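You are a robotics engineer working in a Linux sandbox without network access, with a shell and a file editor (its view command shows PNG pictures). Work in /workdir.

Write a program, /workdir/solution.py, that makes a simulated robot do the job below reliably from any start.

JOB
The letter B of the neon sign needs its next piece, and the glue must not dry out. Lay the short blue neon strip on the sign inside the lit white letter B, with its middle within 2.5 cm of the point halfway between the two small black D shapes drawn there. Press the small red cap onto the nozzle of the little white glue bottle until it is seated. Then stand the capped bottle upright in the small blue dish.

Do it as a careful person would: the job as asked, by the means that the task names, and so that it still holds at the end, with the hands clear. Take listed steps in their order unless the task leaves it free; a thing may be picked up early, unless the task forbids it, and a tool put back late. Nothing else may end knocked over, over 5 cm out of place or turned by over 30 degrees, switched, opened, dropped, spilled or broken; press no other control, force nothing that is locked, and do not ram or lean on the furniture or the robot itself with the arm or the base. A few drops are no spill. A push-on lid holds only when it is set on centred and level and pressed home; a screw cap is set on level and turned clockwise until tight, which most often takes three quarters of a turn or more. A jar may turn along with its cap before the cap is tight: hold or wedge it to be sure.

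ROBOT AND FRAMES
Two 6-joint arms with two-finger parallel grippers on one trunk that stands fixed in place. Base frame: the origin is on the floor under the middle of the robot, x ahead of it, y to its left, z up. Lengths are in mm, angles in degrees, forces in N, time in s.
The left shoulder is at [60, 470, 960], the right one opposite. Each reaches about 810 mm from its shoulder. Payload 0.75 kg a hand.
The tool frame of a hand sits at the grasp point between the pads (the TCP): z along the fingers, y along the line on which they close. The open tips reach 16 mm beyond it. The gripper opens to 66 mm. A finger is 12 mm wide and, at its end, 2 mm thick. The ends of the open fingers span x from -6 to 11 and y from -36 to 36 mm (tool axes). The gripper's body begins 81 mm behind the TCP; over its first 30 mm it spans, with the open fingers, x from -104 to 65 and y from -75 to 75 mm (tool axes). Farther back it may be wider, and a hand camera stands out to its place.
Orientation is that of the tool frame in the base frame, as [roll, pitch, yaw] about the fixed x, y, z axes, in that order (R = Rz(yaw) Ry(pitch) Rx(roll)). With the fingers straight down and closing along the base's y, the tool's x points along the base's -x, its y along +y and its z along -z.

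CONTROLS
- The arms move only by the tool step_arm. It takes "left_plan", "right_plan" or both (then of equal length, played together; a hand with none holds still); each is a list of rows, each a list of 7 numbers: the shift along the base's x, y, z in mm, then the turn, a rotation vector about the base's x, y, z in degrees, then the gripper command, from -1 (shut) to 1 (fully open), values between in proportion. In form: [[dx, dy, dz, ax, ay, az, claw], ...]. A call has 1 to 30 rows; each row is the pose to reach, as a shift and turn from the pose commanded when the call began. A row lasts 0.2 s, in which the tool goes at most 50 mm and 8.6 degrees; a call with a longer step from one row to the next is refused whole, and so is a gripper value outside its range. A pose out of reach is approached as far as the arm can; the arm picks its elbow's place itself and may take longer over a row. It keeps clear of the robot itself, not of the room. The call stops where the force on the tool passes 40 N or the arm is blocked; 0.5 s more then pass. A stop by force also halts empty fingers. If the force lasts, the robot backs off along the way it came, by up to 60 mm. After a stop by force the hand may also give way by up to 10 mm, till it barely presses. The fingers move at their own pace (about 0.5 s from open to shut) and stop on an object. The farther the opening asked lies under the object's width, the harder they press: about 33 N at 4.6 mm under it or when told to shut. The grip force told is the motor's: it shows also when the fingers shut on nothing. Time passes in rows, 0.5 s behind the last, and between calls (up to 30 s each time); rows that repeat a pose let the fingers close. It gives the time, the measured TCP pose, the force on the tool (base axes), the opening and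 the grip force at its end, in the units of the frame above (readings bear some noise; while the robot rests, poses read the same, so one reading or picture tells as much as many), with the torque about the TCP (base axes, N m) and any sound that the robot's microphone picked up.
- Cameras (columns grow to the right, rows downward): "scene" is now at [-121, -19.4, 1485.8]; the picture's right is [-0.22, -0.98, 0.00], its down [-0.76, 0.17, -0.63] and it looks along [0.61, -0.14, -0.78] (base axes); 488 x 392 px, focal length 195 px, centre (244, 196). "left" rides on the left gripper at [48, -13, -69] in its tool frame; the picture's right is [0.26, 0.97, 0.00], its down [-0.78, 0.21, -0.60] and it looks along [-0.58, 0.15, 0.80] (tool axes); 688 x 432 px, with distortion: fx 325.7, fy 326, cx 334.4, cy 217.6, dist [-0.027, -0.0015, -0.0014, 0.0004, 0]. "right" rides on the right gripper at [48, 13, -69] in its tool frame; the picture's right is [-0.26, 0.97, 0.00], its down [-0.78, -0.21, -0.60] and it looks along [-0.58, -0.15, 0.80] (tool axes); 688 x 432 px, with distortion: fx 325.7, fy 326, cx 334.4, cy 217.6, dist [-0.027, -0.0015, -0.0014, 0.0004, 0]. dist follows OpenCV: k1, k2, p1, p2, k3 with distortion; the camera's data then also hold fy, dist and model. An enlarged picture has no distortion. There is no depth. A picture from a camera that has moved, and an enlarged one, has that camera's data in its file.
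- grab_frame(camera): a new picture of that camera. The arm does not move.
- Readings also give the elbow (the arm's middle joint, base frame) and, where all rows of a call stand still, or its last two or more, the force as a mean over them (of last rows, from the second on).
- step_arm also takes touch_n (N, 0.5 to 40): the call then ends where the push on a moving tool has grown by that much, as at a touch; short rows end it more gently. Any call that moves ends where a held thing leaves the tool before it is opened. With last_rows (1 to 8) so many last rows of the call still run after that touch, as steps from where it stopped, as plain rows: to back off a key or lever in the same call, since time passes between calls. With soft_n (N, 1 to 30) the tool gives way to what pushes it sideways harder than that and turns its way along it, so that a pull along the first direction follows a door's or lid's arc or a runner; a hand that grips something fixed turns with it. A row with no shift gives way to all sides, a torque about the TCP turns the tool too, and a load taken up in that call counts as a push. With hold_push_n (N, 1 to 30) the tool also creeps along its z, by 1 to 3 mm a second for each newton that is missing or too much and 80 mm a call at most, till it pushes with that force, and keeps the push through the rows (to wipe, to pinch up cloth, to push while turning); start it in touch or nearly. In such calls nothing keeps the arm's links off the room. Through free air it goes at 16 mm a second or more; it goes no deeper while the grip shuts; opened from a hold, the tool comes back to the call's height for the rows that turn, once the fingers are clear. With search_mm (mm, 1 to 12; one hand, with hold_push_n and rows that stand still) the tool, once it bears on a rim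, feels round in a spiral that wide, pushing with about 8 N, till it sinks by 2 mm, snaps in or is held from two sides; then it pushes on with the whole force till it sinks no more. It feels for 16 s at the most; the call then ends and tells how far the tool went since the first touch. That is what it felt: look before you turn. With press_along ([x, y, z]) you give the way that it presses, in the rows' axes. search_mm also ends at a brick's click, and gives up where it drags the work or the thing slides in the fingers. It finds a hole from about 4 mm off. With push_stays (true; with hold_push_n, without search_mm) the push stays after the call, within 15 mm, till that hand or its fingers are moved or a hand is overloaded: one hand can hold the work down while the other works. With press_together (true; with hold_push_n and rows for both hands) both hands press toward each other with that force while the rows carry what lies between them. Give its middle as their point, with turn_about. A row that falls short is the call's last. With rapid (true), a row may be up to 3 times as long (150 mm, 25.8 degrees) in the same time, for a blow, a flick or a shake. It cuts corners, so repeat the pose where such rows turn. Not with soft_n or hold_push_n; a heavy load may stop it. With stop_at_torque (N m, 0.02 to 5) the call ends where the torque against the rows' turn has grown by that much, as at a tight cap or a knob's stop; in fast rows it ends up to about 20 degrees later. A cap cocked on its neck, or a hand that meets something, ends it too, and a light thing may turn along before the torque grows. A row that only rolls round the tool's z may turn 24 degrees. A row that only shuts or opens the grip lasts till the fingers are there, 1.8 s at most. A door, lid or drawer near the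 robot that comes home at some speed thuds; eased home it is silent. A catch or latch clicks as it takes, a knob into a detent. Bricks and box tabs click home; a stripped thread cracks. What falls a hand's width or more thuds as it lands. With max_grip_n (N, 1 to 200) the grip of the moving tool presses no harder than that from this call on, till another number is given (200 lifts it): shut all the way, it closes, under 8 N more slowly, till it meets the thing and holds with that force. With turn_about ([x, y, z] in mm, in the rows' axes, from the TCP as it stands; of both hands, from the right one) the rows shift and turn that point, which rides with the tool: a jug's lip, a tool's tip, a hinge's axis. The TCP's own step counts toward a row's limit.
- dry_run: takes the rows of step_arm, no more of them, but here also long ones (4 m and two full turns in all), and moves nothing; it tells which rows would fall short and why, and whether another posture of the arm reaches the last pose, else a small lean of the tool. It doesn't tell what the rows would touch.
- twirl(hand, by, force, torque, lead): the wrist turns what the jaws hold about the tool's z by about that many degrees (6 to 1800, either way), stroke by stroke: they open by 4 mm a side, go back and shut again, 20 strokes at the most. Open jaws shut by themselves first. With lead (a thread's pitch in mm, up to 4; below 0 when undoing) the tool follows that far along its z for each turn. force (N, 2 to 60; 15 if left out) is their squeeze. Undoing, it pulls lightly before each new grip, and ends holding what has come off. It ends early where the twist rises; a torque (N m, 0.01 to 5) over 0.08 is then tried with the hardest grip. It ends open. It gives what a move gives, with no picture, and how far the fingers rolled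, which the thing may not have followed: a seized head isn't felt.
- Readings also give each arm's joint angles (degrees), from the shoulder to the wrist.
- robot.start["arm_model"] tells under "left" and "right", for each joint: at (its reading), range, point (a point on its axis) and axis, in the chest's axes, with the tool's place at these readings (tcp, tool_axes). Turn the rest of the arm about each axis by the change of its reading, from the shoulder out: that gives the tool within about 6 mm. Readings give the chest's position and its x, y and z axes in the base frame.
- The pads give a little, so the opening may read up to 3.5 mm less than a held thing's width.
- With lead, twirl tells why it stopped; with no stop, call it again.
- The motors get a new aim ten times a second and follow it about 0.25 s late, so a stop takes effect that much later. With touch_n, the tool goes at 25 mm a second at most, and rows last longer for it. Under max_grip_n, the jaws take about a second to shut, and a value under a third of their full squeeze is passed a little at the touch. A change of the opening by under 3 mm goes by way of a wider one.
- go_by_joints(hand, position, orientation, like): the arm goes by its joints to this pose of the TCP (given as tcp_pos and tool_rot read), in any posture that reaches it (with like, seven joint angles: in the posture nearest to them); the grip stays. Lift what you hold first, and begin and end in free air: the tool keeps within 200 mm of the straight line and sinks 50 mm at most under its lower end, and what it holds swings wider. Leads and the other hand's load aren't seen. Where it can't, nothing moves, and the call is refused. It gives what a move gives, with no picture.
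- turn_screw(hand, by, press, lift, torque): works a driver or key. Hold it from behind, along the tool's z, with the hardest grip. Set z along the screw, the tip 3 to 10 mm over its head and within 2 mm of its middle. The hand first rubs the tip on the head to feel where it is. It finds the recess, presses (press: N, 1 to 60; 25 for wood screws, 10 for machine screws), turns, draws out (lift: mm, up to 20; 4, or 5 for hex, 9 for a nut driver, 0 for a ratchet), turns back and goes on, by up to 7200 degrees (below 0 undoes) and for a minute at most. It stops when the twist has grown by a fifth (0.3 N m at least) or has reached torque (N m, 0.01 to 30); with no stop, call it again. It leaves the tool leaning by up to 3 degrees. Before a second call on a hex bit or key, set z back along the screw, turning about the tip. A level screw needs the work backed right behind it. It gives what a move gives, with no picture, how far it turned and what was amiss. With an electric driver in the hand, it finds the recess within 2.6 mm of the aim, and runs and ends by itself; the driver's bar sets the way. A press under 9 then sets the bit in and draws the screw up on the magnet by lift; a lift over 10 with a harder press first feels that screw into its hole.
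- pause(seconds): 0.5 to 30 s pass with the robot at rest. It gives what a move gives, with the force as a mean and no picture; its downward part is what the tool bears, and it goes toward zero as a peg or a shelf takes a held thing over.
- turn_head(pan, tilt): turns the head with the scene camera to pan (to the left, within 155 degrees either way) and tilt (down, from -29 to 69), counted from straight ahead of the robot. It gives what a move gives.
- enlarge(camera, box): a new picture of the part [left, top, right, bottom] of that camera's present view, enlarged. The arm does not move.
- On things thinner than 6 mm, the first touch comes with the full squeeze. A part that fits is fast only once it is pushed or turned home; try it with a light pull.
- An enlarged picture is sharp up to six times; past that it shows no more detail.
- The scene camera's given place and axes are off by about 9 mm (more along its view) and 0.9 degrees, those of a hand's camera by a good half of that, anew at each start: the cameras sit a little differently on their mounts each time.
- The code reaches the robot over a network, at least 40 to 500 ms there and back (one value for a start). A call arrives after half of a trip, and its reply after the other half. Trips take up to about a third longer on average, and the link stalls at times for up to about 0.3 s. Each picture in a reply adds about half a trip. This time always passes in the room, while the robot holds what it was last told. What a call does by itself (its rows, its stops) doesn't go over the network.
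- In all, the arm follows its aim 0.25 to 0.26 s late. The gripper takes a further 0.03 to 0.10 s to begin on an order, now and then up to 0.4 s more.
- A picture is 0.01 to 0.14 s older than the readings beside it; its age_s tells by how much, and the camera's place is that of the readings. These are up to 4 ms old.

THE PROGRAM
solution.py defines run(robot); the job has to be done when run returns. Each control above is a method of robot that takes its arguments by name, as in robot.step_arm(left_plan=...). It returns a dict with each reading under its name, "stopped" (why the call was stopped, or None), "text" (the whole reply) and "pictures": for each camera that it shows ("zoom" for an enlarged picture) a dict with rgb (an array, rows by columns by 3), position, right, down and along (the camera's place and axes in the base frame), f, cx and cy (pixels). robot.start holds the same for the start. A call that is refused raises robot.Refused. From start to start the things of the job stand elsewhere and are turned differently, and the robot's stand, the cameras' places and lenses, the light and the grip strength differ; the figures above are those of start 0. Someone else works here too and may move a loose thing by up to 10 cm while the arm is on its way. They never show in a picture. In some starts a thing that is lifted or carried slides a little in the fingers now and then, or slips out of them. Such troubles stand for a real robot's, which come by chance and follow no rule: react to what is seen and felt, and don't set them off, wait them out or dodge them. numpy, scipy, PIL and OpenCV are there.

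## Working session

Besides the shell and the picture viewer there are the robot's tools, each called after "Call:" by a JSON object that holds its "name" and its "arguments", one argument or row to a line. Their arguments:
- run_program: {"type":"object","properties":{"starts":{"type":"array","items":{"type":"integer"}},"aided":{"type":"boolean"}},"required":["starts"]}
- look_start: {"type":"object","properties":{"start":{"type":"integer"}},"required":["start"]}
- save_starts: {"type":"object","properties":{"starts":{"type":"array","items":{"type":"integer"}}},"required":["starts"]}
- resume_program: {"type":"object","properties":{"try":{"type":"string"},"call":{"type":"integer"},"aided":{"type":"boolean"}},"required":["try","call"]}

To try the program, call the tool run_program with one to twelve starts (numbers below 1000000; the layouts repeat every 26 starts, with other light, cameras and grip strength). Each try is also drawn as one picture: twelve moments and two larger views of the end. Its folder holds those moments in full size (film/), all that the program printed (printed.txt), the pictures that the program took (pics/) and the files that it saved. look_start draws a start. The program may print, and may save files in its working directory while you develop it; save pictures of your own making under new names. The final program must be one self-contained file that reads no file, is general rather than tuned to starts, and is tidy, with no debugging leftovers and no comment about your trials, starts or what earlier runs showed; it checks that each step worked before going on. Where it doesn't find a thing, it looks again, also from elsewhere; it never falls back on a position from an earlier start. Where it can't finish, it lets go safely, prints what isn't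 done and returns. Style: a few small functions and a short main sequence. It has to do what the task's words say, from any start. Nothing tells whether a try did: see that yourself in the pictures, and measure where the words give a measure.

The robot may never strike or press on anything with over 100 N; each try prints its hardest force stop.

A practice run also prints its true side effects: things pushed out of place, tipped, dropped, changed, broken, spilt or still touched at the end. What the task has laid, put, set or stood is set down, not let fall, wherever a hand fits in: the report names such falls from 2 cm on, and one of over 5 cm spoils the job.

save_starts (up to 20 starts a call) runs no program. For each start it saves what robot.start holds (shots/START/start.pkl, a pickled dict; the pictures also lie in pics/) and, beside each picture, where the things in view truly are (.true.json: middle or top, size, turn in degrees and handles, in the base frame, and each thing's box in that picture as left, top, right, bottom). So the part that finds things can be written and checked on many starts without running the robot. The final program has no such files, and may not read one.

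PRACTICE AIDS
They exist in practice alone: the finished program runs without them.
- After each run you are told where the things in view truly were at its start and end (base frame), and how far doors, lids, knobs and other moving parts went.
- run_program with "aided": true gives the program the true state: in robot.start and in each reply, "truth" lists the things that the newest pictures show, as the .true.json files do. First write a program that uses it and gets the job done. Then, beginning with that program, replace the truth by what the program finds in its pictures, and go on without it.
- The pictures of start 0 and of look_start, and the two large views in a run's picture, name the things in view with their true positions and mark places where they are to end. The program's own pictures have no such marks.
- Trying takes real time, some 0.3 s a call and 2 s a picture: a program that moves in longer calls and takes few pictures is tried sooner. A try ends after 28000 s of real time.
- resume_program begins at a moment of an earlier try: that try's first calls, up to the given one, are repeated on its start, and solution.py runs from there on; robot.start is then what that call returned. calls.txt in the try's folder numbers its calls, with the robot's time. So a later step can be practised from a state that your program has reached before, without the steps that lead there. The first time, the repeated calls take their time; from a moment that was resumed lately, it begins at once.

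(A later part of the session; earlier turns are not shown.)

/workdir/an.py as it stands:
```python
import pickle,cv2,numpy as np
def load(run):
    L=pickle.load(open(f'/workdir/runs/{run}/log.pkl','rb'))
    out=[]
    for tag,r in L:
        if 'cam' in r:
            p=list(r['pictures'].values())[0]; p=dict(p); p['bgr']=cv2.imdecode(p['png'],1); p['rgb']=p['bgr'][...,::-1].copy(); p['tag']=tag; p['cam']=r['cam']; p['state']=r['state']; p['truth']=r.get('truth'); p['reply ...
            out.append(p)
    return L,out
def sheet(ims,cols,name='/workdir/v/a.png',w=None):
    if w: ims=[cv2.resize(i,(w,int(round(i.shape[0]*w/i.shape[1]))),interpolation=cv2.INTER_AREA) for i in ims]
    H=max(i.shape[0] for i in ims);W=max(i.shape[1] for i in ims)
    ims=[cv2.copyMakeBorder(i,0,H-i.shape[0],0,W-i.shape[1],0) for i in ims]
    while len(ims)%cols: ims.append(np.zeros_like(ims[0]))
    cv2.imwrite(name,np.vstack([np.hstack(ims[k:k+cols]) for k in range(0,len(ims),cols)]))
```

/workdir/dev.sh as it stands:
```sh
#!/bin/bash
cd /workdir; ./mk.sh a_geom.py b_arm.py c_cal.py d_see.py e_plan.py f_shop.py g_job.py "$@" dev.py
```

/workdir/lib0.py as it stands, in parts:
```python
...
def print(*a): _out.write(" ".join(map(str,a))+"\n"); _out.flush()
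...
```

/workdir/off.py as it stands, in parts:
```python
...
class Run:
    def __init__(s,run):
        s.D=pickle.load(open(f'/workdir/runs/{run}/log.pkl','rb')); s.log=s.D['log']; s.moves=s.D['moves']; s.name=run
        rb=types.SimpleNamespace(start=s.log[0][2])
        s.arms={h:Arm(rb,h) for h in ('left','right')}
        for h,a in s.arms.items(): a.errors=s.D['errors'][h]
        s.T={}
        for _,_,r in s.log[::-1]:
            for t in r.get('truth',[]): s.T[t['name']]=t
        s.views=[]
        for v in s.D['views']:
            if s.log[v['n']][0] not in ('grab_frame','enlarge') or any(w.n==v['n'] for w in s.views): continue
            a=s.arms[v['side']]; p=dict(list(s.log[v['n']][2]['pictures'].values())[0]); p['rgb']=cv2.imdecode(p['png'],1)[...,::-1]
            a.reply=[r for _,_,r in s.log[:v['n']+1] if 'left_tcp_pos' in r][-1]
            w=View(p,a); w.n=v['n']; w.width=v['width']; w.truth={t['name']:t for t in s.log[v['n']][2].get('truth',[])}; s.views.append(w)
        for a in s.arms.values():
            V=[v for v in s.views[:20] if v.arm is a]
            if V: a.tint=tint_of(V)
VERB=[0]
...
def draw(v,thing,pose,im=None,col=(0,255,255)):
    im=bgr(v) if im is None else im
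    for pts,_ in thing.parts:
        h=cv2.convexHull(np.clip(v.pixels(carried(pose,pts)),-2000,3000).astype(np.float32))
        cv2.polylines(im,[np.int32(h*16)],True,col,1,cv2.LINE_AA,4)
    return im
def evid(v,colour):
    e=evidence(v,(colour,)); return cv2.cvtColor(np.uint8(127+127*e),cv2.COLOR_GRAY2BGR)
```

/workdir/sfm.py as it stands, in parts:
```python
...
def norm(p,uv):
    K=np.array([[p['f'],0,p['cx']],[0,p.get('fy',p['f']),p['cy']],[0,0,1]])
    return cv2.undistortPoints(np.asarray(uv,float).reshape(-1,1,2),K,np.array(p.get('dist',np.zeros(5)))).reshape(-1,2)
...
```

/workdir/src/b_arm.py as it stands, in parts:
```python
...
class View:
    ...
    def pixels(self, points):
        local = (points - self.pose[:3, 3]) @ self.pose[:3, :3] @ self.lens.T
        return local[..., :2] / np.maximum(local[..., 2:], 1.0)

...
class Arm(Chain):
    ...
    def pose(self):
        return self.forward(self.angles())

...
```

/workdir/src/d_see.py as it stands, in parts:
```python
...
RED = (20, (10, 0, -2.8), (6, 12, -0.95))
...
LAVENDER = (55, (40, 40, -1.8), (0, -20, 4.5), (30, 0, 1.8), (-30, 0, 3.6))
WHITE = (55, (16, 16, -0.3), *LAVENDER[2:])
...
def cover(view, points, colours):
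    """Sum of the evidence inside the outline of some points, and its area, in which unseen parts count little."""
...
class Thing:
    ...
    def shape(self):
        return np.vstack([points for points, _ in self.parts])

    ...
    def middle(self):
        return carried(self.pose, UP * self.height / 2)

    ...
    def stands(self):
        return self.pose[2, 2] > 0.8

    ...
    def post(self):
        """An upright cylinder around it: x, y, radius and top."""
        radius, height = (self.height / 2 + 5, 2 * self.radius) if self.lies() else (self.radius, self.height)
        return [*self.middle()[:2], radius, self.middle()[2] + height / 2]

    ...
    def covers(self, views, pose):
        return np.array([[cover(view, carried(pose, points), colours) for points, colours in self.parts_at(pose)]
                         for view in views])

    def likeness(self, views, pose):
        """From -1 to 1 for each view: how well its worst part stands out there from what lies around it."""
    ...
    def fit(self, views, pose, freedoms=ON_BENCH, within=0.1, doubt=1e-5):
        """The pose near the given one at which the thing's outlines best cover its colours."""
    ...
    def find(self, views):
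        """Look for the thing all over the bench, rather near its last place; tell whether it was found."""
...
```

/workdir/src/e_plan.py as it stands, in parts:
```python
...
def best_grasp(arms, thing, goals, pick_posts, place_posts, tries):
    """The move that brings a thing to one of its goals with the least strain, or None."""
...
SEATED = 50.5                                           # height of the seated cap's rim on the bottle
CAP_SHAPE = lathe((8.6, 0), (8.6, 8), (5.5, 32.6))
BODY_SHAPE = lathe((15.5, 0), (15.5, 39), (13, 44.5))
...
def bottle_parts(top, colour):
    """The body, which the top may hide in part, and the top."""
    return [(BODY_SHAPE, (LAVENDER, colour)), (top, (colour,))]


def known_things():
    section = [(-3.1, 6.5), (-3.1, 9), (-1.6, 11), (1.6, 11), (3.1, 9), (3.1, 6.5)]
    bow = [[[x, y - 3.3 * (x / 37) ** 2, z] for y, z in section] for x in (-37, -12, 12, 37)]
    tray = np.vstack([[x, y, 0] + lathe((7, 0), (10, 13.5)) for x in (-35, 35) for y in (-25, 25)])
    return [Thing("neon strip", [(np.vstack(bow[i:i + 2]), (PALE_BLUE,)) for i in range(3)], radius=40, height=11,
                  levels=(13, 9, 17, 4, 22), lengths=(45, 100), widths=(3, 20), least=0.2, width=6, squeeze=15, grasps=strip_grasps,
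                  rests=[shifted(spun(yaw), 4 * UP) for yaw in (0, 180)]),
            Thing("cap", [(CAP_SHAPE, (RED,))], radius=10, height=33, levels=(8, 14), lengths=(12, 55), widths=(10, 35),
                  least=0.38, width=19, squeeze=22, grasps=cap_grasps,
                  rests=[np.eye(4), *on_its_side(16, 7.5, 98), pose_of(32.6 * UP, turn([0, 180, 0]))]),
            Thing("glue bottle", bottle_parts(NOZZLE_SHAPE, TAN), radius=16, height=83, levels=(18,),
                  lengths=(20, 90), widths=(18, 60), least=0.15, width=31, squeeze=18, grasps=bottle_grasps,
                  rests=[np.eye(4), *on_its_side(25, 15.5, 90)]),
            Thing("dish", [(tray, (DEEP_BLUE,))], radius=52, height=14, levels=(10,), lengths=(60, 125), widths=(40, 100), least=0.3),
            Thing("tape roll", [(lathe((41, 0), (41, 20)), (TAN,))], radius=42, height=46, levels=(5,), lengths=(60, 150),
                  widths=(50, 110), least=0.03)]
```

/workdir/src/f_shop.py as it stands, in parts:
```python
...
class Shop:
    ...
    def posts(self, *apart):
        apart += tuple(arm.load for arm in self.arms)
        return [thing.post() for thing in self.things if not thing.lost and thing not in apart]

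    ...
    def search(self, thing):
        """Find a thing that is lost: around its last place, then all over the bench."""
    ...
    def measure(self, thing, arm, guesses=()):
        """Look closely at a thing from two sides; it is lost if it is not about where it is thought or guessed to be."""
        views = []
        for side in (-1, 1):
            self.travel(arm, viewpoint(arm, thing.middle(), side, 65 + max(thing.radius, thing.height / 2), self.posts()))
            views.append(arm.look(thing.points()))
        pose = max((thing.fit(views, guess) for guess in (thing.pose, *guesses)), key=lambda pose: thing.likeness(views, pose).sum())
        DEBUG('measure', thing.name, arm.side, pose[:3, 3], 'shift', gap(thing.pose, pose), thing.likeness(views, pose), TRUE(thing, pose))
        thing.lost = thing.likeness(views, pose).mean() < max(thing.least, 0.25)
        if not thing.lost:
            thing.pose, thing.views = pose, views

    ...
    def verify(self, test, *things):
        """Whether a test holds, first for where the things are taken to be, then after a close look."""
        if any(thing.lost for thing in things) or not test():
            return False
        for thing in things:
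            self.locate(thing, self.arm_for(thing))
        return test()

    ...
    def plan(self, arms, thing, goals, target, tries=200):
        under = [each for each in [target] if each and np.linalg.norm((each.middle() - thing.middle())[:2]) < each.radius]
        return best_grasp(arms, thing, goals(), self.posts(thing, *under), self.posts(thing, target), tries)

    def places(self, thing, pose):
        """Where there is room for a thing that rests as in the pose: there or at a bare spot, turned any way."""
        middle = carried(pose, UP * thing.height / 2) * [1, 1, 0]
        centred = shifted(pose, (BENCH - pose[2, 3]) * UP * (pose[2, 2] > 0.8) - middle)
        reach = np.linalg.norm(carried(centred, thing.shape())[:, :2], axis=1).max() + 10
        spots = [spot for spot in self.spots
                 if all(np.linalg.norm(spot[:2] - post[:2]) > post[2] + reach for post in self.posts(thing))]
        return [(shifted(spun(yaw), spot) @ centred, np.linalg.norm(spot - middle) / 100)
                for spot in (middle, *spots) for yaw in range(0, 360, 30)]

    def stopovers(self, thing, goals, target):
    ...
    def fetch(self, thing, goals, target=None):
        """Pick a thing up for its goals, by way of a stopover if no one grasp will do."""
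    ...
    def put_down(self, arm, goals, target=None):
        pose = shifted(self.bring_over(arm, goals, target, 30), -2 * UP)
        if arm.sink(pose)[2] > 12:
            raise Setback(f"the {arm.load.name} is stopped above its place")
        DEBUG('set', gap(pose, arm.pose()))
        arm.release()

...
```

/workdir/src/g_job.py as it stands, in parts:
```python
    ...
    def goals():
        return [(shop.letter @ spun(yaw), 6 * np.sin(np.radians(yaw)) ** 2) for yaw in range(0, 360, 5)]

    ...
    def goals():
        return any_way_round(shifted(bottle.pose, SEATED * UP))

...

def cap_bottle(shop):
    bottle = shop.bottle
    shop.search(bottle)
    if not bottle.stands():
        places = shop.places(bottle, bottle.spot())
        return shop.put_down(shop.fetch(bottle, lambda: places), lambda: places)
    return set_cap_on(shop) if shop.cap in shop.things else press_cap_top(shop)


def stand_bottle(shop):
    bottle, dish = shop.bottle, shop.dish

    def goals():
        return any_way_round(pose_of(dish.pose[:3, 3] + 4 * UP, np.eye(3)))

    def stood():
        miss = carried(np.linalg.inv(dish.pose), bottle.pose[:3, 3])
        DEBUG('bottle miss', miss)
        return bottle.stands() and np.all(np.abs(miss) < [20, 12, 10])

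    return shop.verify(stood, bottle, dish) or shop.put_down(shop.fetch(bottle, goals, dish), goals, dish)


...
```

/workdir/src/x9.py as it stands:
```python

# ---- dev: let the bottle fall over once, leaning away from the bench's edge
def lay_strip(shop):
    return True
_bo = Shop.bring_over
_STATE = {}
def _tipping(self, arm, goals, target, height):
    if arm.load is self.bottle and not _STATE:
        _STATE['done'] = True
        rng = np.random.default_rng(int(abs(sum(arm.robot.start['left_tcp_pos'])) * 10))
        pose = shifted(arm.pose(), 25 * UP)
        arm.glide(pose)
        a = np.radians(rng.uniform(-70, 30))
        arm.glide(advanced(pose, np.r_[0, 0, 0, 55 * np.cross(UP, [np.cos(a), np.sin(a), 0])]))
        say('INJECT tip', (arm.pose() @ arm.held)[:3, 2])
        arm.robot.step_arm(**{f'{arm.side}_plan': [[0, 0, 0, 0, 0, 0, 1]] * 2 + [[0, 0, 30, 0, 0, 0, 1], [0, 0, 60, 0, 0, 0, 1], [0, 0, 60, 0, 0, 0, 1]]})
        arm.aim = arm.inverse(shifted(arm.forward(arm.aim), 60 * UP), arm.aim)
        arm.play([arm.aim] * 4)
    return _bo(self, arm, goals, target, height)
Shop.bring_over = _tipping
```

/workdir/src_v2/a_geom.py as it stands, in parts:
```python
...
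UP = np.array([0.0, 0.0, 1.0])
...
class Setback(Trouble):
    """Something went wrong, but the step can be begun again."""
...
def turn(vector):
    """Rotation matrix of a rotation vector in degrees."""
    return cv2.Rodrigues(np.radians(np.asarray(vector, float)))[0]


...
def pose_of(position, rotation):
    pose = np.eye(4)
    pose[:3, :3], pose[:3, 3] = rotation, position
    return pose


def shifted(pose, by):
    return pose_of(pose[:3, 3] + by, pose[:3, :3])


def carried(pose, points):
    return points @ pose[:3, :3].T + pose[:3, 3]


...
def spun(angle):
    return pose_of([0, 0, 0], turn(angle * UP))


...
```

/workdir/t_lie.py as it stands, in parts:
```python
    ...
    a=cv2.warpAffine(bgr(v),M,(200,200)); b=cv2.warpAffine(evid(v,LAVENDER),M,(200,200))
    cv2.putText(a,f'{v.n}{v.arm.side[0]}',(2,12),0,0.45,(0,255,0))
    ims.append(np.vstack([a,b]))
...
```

View /workdir/runs/029_start86/film.png

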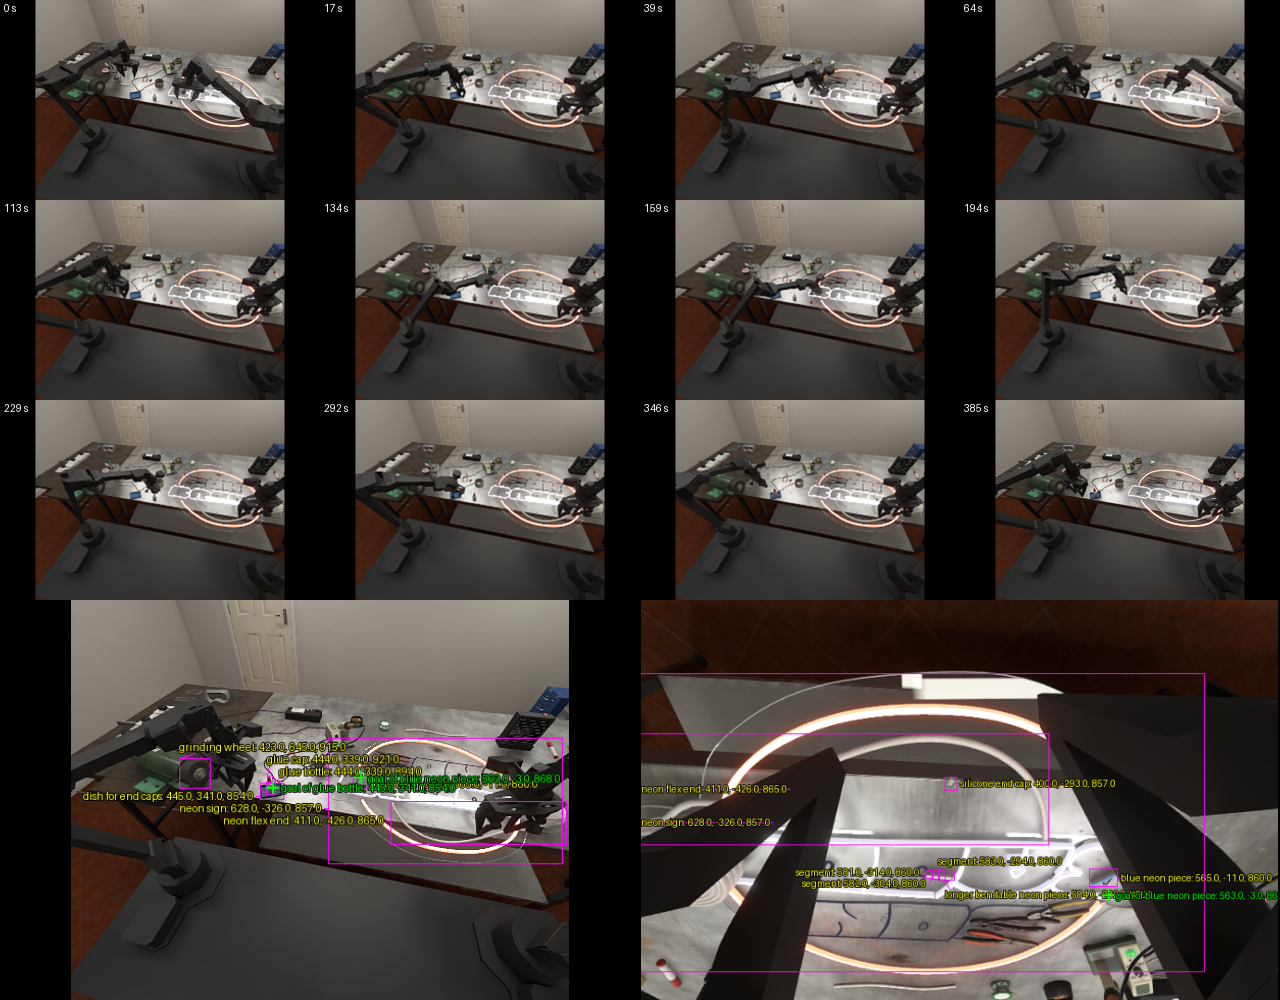

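```bash
cd /workdir && grep -E "s (glue bottle|found)" runs/029_start85/out.txt | cut -c1-220; for f in runs/02[0-9]_start*/out.txt; do grep -H " found " $f | grep -E "None" | sed -E 's/array\(\[[^]]*\]\)/+/g' | cut -c1-150; done; cat > t_find.py <<'EOF'
from off import *
R=Run(sys.argv[1]); VERB[0]=1
b=known_things()[2]
V=R.views[:20]
print(b.find(V))
c=np.array([float(x) for x in sys.argv[2].split(',')])
ims=[]
b.pose=b.fit([v for v in V if cover(v,carried(pose_of(c,np.eye(3)),BODY_SHAPE),(LAVENDER,))[0]>20],pose_of(c,np.eye(3))); print(b.pose[:3,3]); print(b.likeness(V,b.pose))
c=b.middle()
for v in V:
    u=v.pixels(c[None])[0]
    if not (0<u[0]<v.rgb.shape[1] and 0<u[1]<v.rgb.shape[0]): continue
    d=np.linalg.norm(v.pose[:3,3]-c); r=int(70*v.f/d)
    M=np.float32([[80/r,0,80-u[0]*80/r],[0,80/r,80-u[1]*80/r]])
    a=cv2.warpAffine(draw(v,b,b.pose),M,(160,160)); e=cv2.warpAffine(evid(v,LAVENDER),M,(160,160))
    cv2.putText(a,f'{v.n}{v.arm.side[0]}',(2,12),0,0.45,(0,255,0))
    ims.append(np.vstack([a,e]))
while len(ims)%7: ims.append(0*ims[0])
cv2.imwrite('v/a.png',np.vstack([np.hstack(ims[i:i+7]) for i in range(0,len(ims),7)]))
EOF
python3 t_find.py 029_start85 381,31,850
```

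```text
 43   82s glue bottle [381.66  29.4 ] [380.99  29.71 855.01] 1.0 0.14 6
 43   82s found [('neon strip', array([ 586.21, -118.66,  857.58])), ('cap', array([ 385.01, -159.2 ,  851.28])), ('glue bottle', None), ('dish', array([402.88, 169.23, 851.51])), ('tape roll', array([581.31, -22.67, 845
121  246s glue bottle [381.53  29.08] [382.07  30.42 853.61] 1.0 0.16 6
runs/023_start55/out.txt: 43  396s found [('neon strip', +), ('cap', None), ('glue bottle', +), ('dish', +), ('tape roll', +)] [[ -1.     0.05   0.   
runs/029_start85/out.txt: 43   82s found [('neon strip', +), ('cap', +), ('glue bottle', None), ('dish', +), ('tape roll', +)] [[  -1.     -0.02    0.
    glue bottle [381.66  29.4 ] [380.99  29.71 855.01] 1.0 0.14 6
    glue bottle [381.66  29.4 ] [401.92  25.96 866.05] 0.0 -0.59 6
    glue bottle [381.66  29.4 ] [358.82  33.14 860.47] 0.0 -1.52 6
    glue bottle [ 679.57 -242.22] [ 740.35 -252.86  810.59] 1.0 -1.23 6
    glue bottle [ 679.57 -242.22] [ 703.41 -250.73  857.53] 0.0 -0.15 6
    glue bottle [ 679.57 -242.22] [ 668.34 -258.26  780.23] 0.0 -1.94 6
    glue bottle [ 564.78 -263.71] [ 606.69 -273.52  837.23] 1.0 -0.81 6
    glue bottle [ 564.78 -263.71] [ 594.09 -303.39  866.05] 0.0 -0.13 6
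    glue bottle [ 564.78 -263.71] [ 615.73 -258.6   811.21] 0.0 -2.52 6
    glue bottle [ 666.82 -339.26] [ 666.53 -378.37  877.62] 1.0 -0.71 6
    glue bottle [ 666.82 -339.26] [ 668.53 -363.8   870.7 ] 0.0 -0.97 6
    glue bottle [ 666.82 -339.26] [ 671.81 -309.13  864.31] 0.0 -0.95 6
    glue bottle [ 531.6  -191.95] [ 570.06 -261.83  859.06] 1.0 -0.29 6
    glue bottle [ 531.6  -191.95] [ 592.86 -216.06  837.91] 0.0 -1.97 6
    glue bottle [ 531.6  -191.95] [ 569.06 -185.06  874.73] 0.0 -0.25 6
    glue bottle [ 740.4  -215.75] [ 690.1  -288.32  915.24] 1.0 -1.32 6
    glue bottle [ 740.4  -215.75] [ 781.73 -234.36  839.38] 0.0 -0.97 6
    glue bottle [ 740.4  -215.75] [ 731.25 -201.87  859.74] 0.0 -1.55 6
    glue bottle [ 614.56 -225.81] [ 631.27 -233.91  847.38] 1.0 -0.83 6
    glue bottle [ 614.56 -225.81] [ 642.49 -254.92  854.67] 0.0 -0.7 6
    glue bottle [ 614.56 -225.81] [ 607.6  -208.39  867.69] 0.0 -0.15 6
    glue bottle [ 429.75 -237.64] [ 420.86 -238.89  846.34] 1.0 -1.13 6
    glue bottle [ 429.75 -237.64] [ 460.07 -268.59  829.15] 0.0 -2.16 6
    glue bottle [ 429.75 -237.64] [ 442.21 -230.7   864.43] 0.0 -1.45 6
    glue bottle [ 449.25 -289.  ] [ 458.63 -277.44  800.67] 1.0 -2.12 6
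    glue bottle [ 449.25 -289.  ] [ 480.65 -320.07  819.51] 0.0 -2.06 6
    glue bottle [ 449.25 -289.  ] [ 462.84 -265.99  831.63] 0.0 -2.11 6
    glue bottle [ 378.97 -325.68] [ 410.06 -346.15  831.35] 1.0 -0.48 3
    glue bottle [ 378.97 -325.68] [ 359.43 -340.58  869.98] 0.0 -0.63 3
    glue bottle [ 378.97 -325.68] [ 424.52 -318.57  860.46] 0.0 -0.88 3
    glue bottle [ 567.75 -381.25] [ 567.8  -417.63  867.63] 1.0 -0.44 3
    glue bottle [ 567.75 -381.25] [ 570.4  -403.43  858.74] 0.0 -1.57 3
    glue bottle [ 567.75 -381.25] [ 570.9  -357.39  860.11] 0.0 -1.33 3
False
[381.16  30.13 854.18]
[-0.1   0.15  0.2   0.06  0.    0.    0.04  0.31  0.   -0.01 -0.1   0.28 -0.1  -0.1   0.    0.    0.    0.31  0.28  0.52]
```

View /workdir/v/a.png

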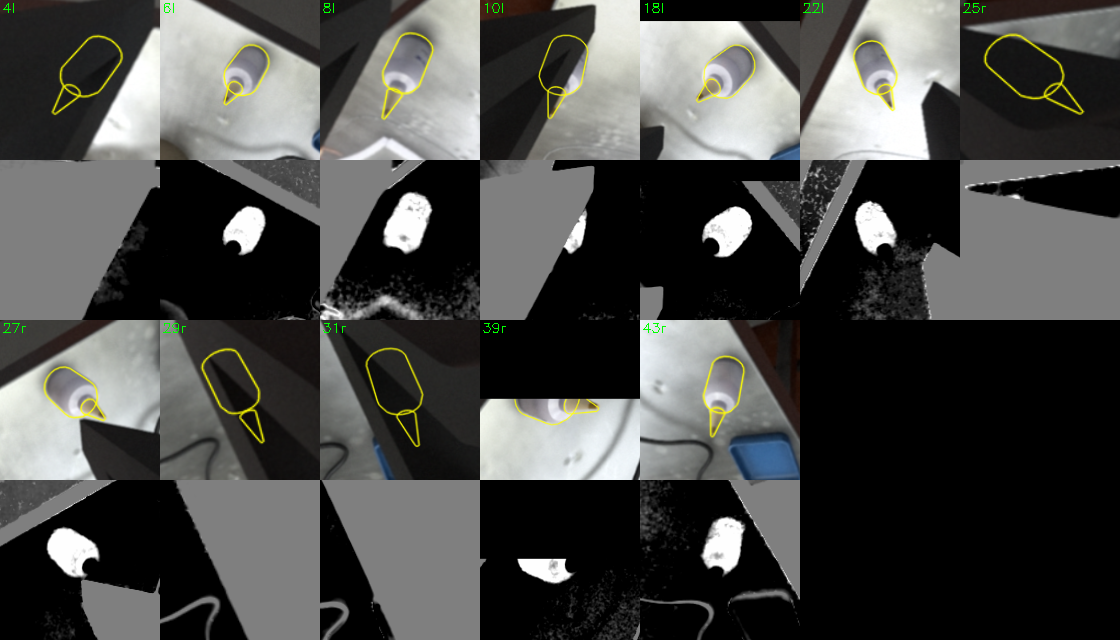

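```bash
cd /workdir && cat > t_scores.py <<'EOF'
from off import *
import off, collections
runs=sorted(os.path.basename(p) for p in glob.glob('runs/0[12][0-9]_start*') if os.path.exists(p+'/log.pkl') and os.path.basename(p)[:3] in ('019','020','021','026','027','028','029'))
runs=runs[int(sys.argv[1])::2]
rec=[]
off.DEBUG=lambda *a: rec.append(a)
for run in runs:
    R=Run(run); V=R.views[:20]; out=[]
    for th in known_things()[:4]:
        rec.clear(); th.least=-5; 
        cands=[]
        th.find(V)
        S=sorted([(a[4],a[2],a[3]) for a in rec if a[0]==th.name],key=lambda s:-s[0])
        best=S[0]; false=[s for s in S if np.linalg.norm((s[1]-best[1])[:2])>45]
        out.append(f'{th.name[:6]} {best[0]:.2f} dz{best[1][2]-850:+.0f} / {false[0][0] if false else -9:.2f}')
    print(run,' | '.join(out),flush=True)
EOF
python3 t_scores.py 0 > s0.txt & python3 t_scores.py 1 > s1.txt; wait; cat s0.txt s1.txt | sort
```

```text
019_start11 neon s 0.54 dz+12 / 0.12 | cap 0.58 dz+4 / 0.00 | glue b 0.34 dz+5 / -0.08 | dish 0.75 dz+4 / -9.00
019_start12 neon s 0.59 dz+6 / -9.00 | cap 0.57 dz-1 / 0.15 | glue b 0.42 dz-0 / -0.11 | dish 0.83 dz-2 / -9.00
019_start13 neon s 0.60 dz+7 / -9.00 | cap 0.70 dz+0 / 0.25 | glue b 0.41 dz+1 / -0.08 | dish 0.84 dz+1 / -9.00
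019_start14 neon s 0.60 dz+6 / -9.00 | cap 0.63 dz-0 / 0.03 | glue b 0.35 dz+1 / -0.22 | dish 0.79 dz+1 / -9.00
019_start16 neon s 0.59 dz+5 / -9.00 | cap 0.71 dz-0 / 0.08 | glue b 0.36 dz-1 / -0.15 | dish 0.81 dz-3 / -9.00
019_start8 neon s 0.62 dz+4 / -9.00 | cap 0.67 dz-2 / 0.11 | glue b 0.40 dz-1 / -0.29 | dish 0.79 dz-2 / -9.00
020_start17 neon s 0.70 dz+5 / -9.00 | cap 0.63 dz-2 / 0.10 | glue b 0.43 dz-1 / -0.12 | dish 0.86 dz-1 / -9.00
020_start19 neon s 0.41 dz+6 / -9.00 | cap 0.67 dz-0 / 0.18 | glue b 0.29 dz+4 / -0.12 | dish 0.84 dz+1 / -9.00
020_start23 neon s 0.51 dz+3 / -9.00 | cap 0.67 dz-3 / -0.07 | glue b 0.52 dz-1 / -0.19 | dish 0.70 dz-1 / -9.00
020_start24 neon s 0.60 dz+5 / -9.00 | cap 0.62 dz-0 / 0.13 | glue b 0.45 dz+0 / -0.22 | dish 0.83 dz-0 / -9.00
020_start25 neon s 0.70 dz+4 / -9.00 | cap 0.67 dz-2 / -0.26 | glue b 0.45 dz-1 / -0.17 | dish 0.82 dz-1 / -9.00
020_start31 neon s 0.63 dz+5 / -9.00 | cap 0.65 dz-1 / -0.18 | glue b 0.45 dz-0 / -0.22 | dish 0.83 dz+0 / -9.00
020_start37 neon s 0.49 dz+7 / -9.00 | cap 0.60 dz-1 / 0.07 | glue b 0.47 dz+0 / -0.09 | dish 0.76 dz-1 / -9.00
020_start44 neon s 0.60 dz+4 / -9.00 | cap 0.72 dz-1 / 0.02 | glue b 0.38 dz-3 / -0.10 | dish 0.87 dz-1 / -9.00
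020_start46 neon s 0.57 dz+7 / -9.00 | cap 0.65 dz-1 / 0.23 | glue b 0.49 dz+0 / -0.14 | dish 0.87 dz+1 / -9.00
020_start48 neon s 0.60 dz+4 / -9.00 | cap 0.64 dz-3 / 0.28 | glue b 0.44 dz-1 / -0.12 | dish 0.78 dz-2 / -9.00
021_start52 neon s 0.53 dz+6 / -9.00 | cap 0.69 dz-0 / 0.04 | glue b 0.47 dz+1 / -0.24 | dish 0.82 dz+0 / -9.00
021_start53 neon s 0.74 dz+4 / -9.00 | cap 0.65 dz-2 / 0.07 | glue b 0.47 dz-0 / -0.25 | dish 0.81 dz-1 / -9.00
021_start54 neon s 0.52 dz+6 / -9.00 | cap 0.62 dz-0 / 0.15 | glue b 0.26 dz+2 / -0.02 | dish 0.82 dz+1 / -9.00
021_start55 neon s 0.65 dz+4 / -9.00 | cap 0.66 dz-2 / 0.13 | glue b 0.48 dz-0 / -0.17 | dish 0.74 dz-1 / -9.00
021_start56 neon s 0.58 dz+5 / -9.00 | cap 0.74 dz-0 / 0.18 | glue b 0.41 dz+1 / -0.08 | dish 0.83 dz+0 / -9.00
021_start57 neon s 0.60 dz+5 / -9.00 | cap 0.68 dz-1 / 0.10 | glue b 0.51 dz-0 / -0.21 | dish 0.73 dz+0 / -9.00
026_start64 neon s 0.50 dz+8 / -9.00 | cap 0.58 dz+1 / 0.17 | glue b 0.32 dz+3 / -0.12 | dish 0.84 dz-1 / -9.00
026_start65 neon s 0.61 dz+6 / -9.00 | cap 0.65 dz-1 / 0.11 | glue b 0.39 dz+1 / -0.21 | dish 0.86 dz+0 / -9.00
026_start66 neon s 0.60 dz+5 / -9.00 | cap 0.59 dz-2 / -0.08 | glue b 0.38 dz-1 / -0.15 | dish 0.79 dz-0 / -9.00
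026_start67 neon s 0.57 dz+5 / -9.00 | cap 0.68 dz-0 / 0.15 | glue b 0.53 dz-0 / -0.02 | dish 0.86 dz-1 / -9.00
026_start68 neon s 0.50 dz+6 / -9.00 | cap 0.74 dz+1 / 0.19 | glue b 0.38 dz-1 / -0.23 | dish 0.81 dz-1 / -9.00
026_start69 neon s 0.72 dz+4 / -9.00 | cap 0.63 dz-3 / 0.14 | glue b 0.34 dz-1 / -0.20 | dish 0.71 dz-1 / -9.00
027_start70 neon s 0.51 dz+5 / -9.00 | cap 0.63 dz-2 / -0.10 | glue b 0.42 dz-3 / -0.12 | dish 0.86 dz+1 / -9.00
027_start71 neon s 0.42 dz+6 / -9.00 | cap 0.66 dz+0 / 0.23 | glue b 0.37 dz+2 / -0.02 | dish 0.85 dz+2 / -9.00
027_start72 neon s 0.61 dz+6 / -9.00 | cap 0.62 dz-1 / 0.33 | glue b 0.41 dz-1 / -0.06 | dish 0.87 dz-0 / -9.00
027_start73 neon s 0.66 dz+4 / -9.00 | cap 0.62 dz-1 / 0.02 | glue b 0.44 dz-1 / -0.20 | dish 0.72 dz-1 / -9.00
027_start74 neon s 0.57 dz+5 / -9.00 | cap 0.62 dz-2 / 0.29 | glue b 0.42 dz-0 / -0.10 | dish 0.87 dz-0 / -9.00
028_start70 neon s 0.50 dz+4 / -9.00 | cap 0.63 dz-1 / 0.24 | glue b 0.38 dz-3 / -0.06 | dish 0.86 dz+1 / -9.00
028_start75 neon s 0.59 dz+4 / -9.00 | cap 0.66 dz-2 / 0.01 | glue b 0.53 dz-1 / -0.05 | dish 0.70 dz+0 / -9.00
028_start76 neon s 0.63 dz+5 / -9.00 | cap 0.70 dz-1 / 0.01 | glue b 0.42 dz-1 / -0.09 | dish 0.82 dz-1 / -9.00
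028_start77 neon s 0.62 dz+4 / -9.00 | cap 0.61 dz-3 / 0.02 | glue b 0.43 dz-2 / -0.17 | dish 0.75 dz-2 / -9.00
029_start78 neon s 0.57 dz+5 / -9.00 | cap 0.63 dz-1 / 0.08 | glue b 0.42 dz+1 / -0.10 | dish 0.76 dz+0 / -9.00
029_start79 neon s 0.69 dz+4 / -9.00 | cap 0.63 dz-2 / 0.05 | glue b 0.44 dz-0 / -0.17 | dish 0.79 dz-2 / -9.00
029_start80 neon s 0.55 dz+7 / -9.00 | cap 0.60 dz+2 / 0.06 | glue b 0.40 dz+2 / -0.17 | dish 0.80 dz+2 / -9.00
029_start81 neon s 0.65 dz+5 / 0.05 | cap 0.70 dz+0 / 0.06 | glue b 0.51 dz-0 / -0.14 | dish 0.77 dz-1 / -9.00
029_start82 neon s 0.62 dz+5 / -9.00 | cap 0.69 dz-1 / 0.19 | glue b 0.40 dz-0 / -0.12 | dish 0.84 dz-0 / -9.00
029_start83 neon s 0.61 dz+4 / -9.00 | cap 0.64 dz-1 / -0.03 | glue b 0.58 dz+0 / -0.17 | dish 0.77 dz+0 / -9.00
029_start84 neon s 0.65 dz+6 / -9.00 | cap 0.63 dz-1 / -0.04 | glue b 0.49 dz+0 / -0.14 | dish 0.84 dz+0 / -9.00
029_start85 neon s 0.44 dz+8 / -9.00 | cap 0.66 dz+1 / 0.20 | glue b 0.14 dz+5 / -0.13 | dish 0.79 dz+2 / -9.00
029_start86 neon s 0.61 dz+5 / -9.00 | cap 0.72 dz+0 / 0.18 | glue b 0.39 dz+0 / -0.55 | dish 0.74 dz-1 / -9.00
029_start87 neon s 0.53 dz+4 / -9.00 | cap 0.70 dz-2 / -0.04 | glue b 0.34 dz-0 / -0.13 | dish 0.82 dz-0 / -9.00
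```

```bash
cd /workdir && python3 - <<'EOF'
p='src/e_plan.py'; s=open(p).read()
s=s.replace('least=0.15, width=31','least=0.05, width=31'); open(p,'w').write(s)
p='src/f_shop.py'; s=open(p).read()
s=s.replace('''        under = [each for each in [target] if each and np.linalg.norm((each.middle() - thing.middle())[:2]) < each.radius]
        return best_grasp(arms, thing, goals(), self.posts(thing, *under), self.posts(thing, target), tries)
''','''        around = [post for post in self.posts(thing) if np.linalg.norm(post[:2] - thing.middle()[:2]) > post[2]]
        return best_grasp(arms, thing, goals(), around, self.posts(thing, target), tries)
''')
s=s.replace('''        spots = [spot for spot in self.spots
                 if all(np.linalg.norm(spot[:2] - post[:2]) > post[2] + reach for post in self.posts(thing))]
        return [(shifted(spun(yaw), spot) @ centred, np.linalg.norm(spot - middle) / 100)
                for spot in (middle, *spots) for yaw in range(0, 360, 30)]
''','''        spots = [spot for spot in (middle, *self.spots)
                 if all(np.linalg.norm(spot[:2] - post[:2]) > post[2] + reach for post in self.posts(thing))]
        return [(shifted(spun(yaw), spot) @ centred, np.linalg.norm(spot - middle) / 100)
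                for spot in spots or [middle] for yaw in range(0, 360, 30)]
''')
open(p,'w').write(s)
p='src/g_job.py'; s=open(p).read()
s=s.replace('''def cap_bottle(shop):
    bottle = shop.bottle
    shop.search(bottle)
    if not bottle.stands():
        places = shop.places(bottle, bottle.spot())
        return shop.put_down(shop.fetch(bottle, lambda: places), lambda: places)
    return set_cap_on''','''def keep_upright(shop):
    """Stand the bottle up again if it has fallen over."""
    bottle = shop.bottle
    shop.search(bottle)
    if not bottle.stands():
        places = shop.places(bottle, bottle.spot())
        shop.put_down(shop.fetch(bottle, lambda: places), lambda: places)
        raise Setback("the glue bottle does not stay upright")


def cap_bottle(shop):
    keep_upright(shop)
    return set_cap_on''')
s=s.replace('''    return shop.verify(stood, bottle, dish) or''','''    keep_upright(shop)
    return shop.verify(stood, bottle, dish) or''')
open(p,'w').write(s)
EOF
cat > t_v.py <<'EOF'
from off import *
R=Run('028_start70'); b=known_things()[2]; b.parts=bottle_parts(CAP_SHAPE+SEATED*UP,RED)
ims=[]
for v in R.views:
    if v.n in range(139,144) or v.n in range(186,191):
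        p=pose_of([461.4,-11.2,866],turn([0,0,-6])@turn([0,90,0])); c=b.covers([v],p)[0]
        print(v.n,c[:,0]/c[:,1],b.likeness([v],p))
        ims.append(np.vstack([cv2.resize(x,(344,216)) for x in (draw(v,b,p),evid(v,RED),evid(v,WHITE))]))
cv2.imwrite('v/a.png',np.hstack(ims))
EOF
python3 t_v.py
```

```text
141 [0.56 0.57] [0.39]
143 [ 0.73 -0.25] [-0.25]
188 [ 0.59 -0.23] [-0.23]
190 [0.57 0.71] [0.48]
```

View /workdir/v/a.png

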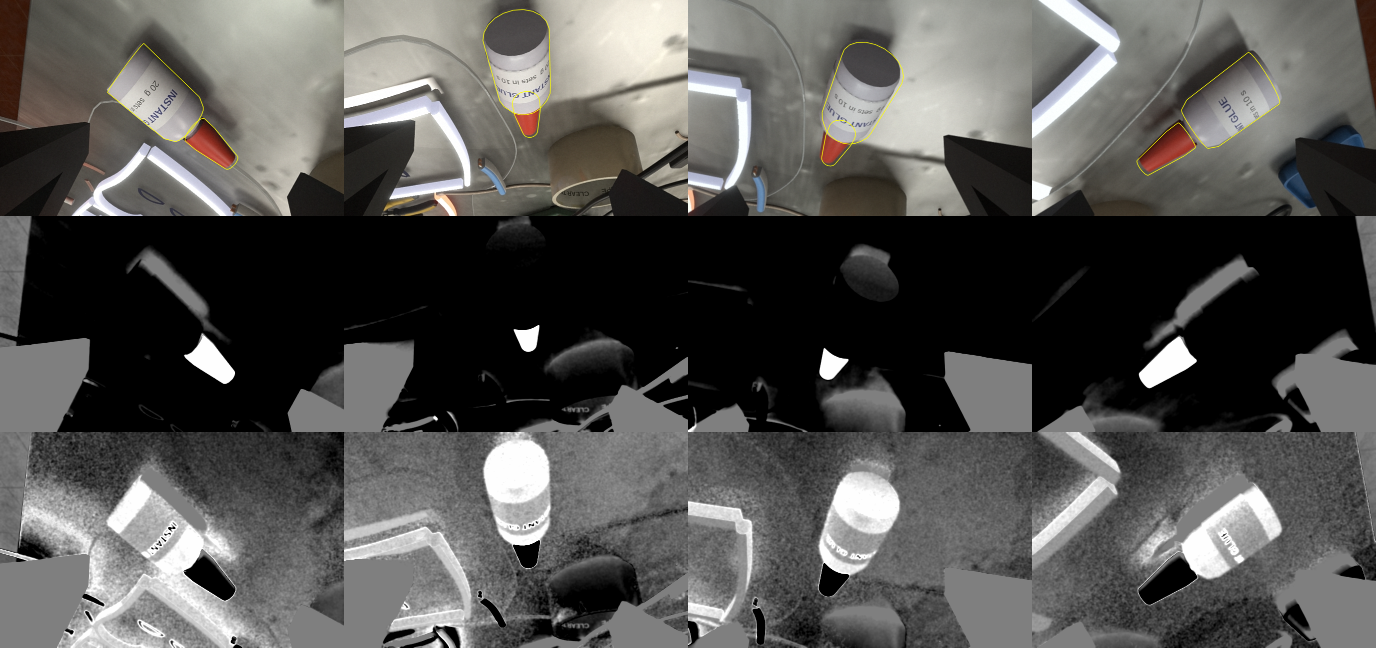

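```bash
cd /workdir && python3 - <<'EOF'
p='src/f_shop.py'; s=open(p).read()
s=s.replace('''        thing.lost = thing.likeness(views, pose).mean() < max(thing.least, 0.25)
''','''        likeness = thing.likeness(views, pose)                      # one end of a lying thing may hide the other
        thing.lost = (likeness.mean() if pose[2, 2] > 0.8 else likeness.max()) < max(thing.least, 0.25)
''')
open(p,'w').write(s)
p='/workdir/src/x9.py'; s=open(p).read()
s=s.replace('rng.uniform(-70, 30)','rng.uniform(-50, 50)')
open(p,'w').write(s)
EOF
./dev.sh x9.py
```

```text
(no output)
```

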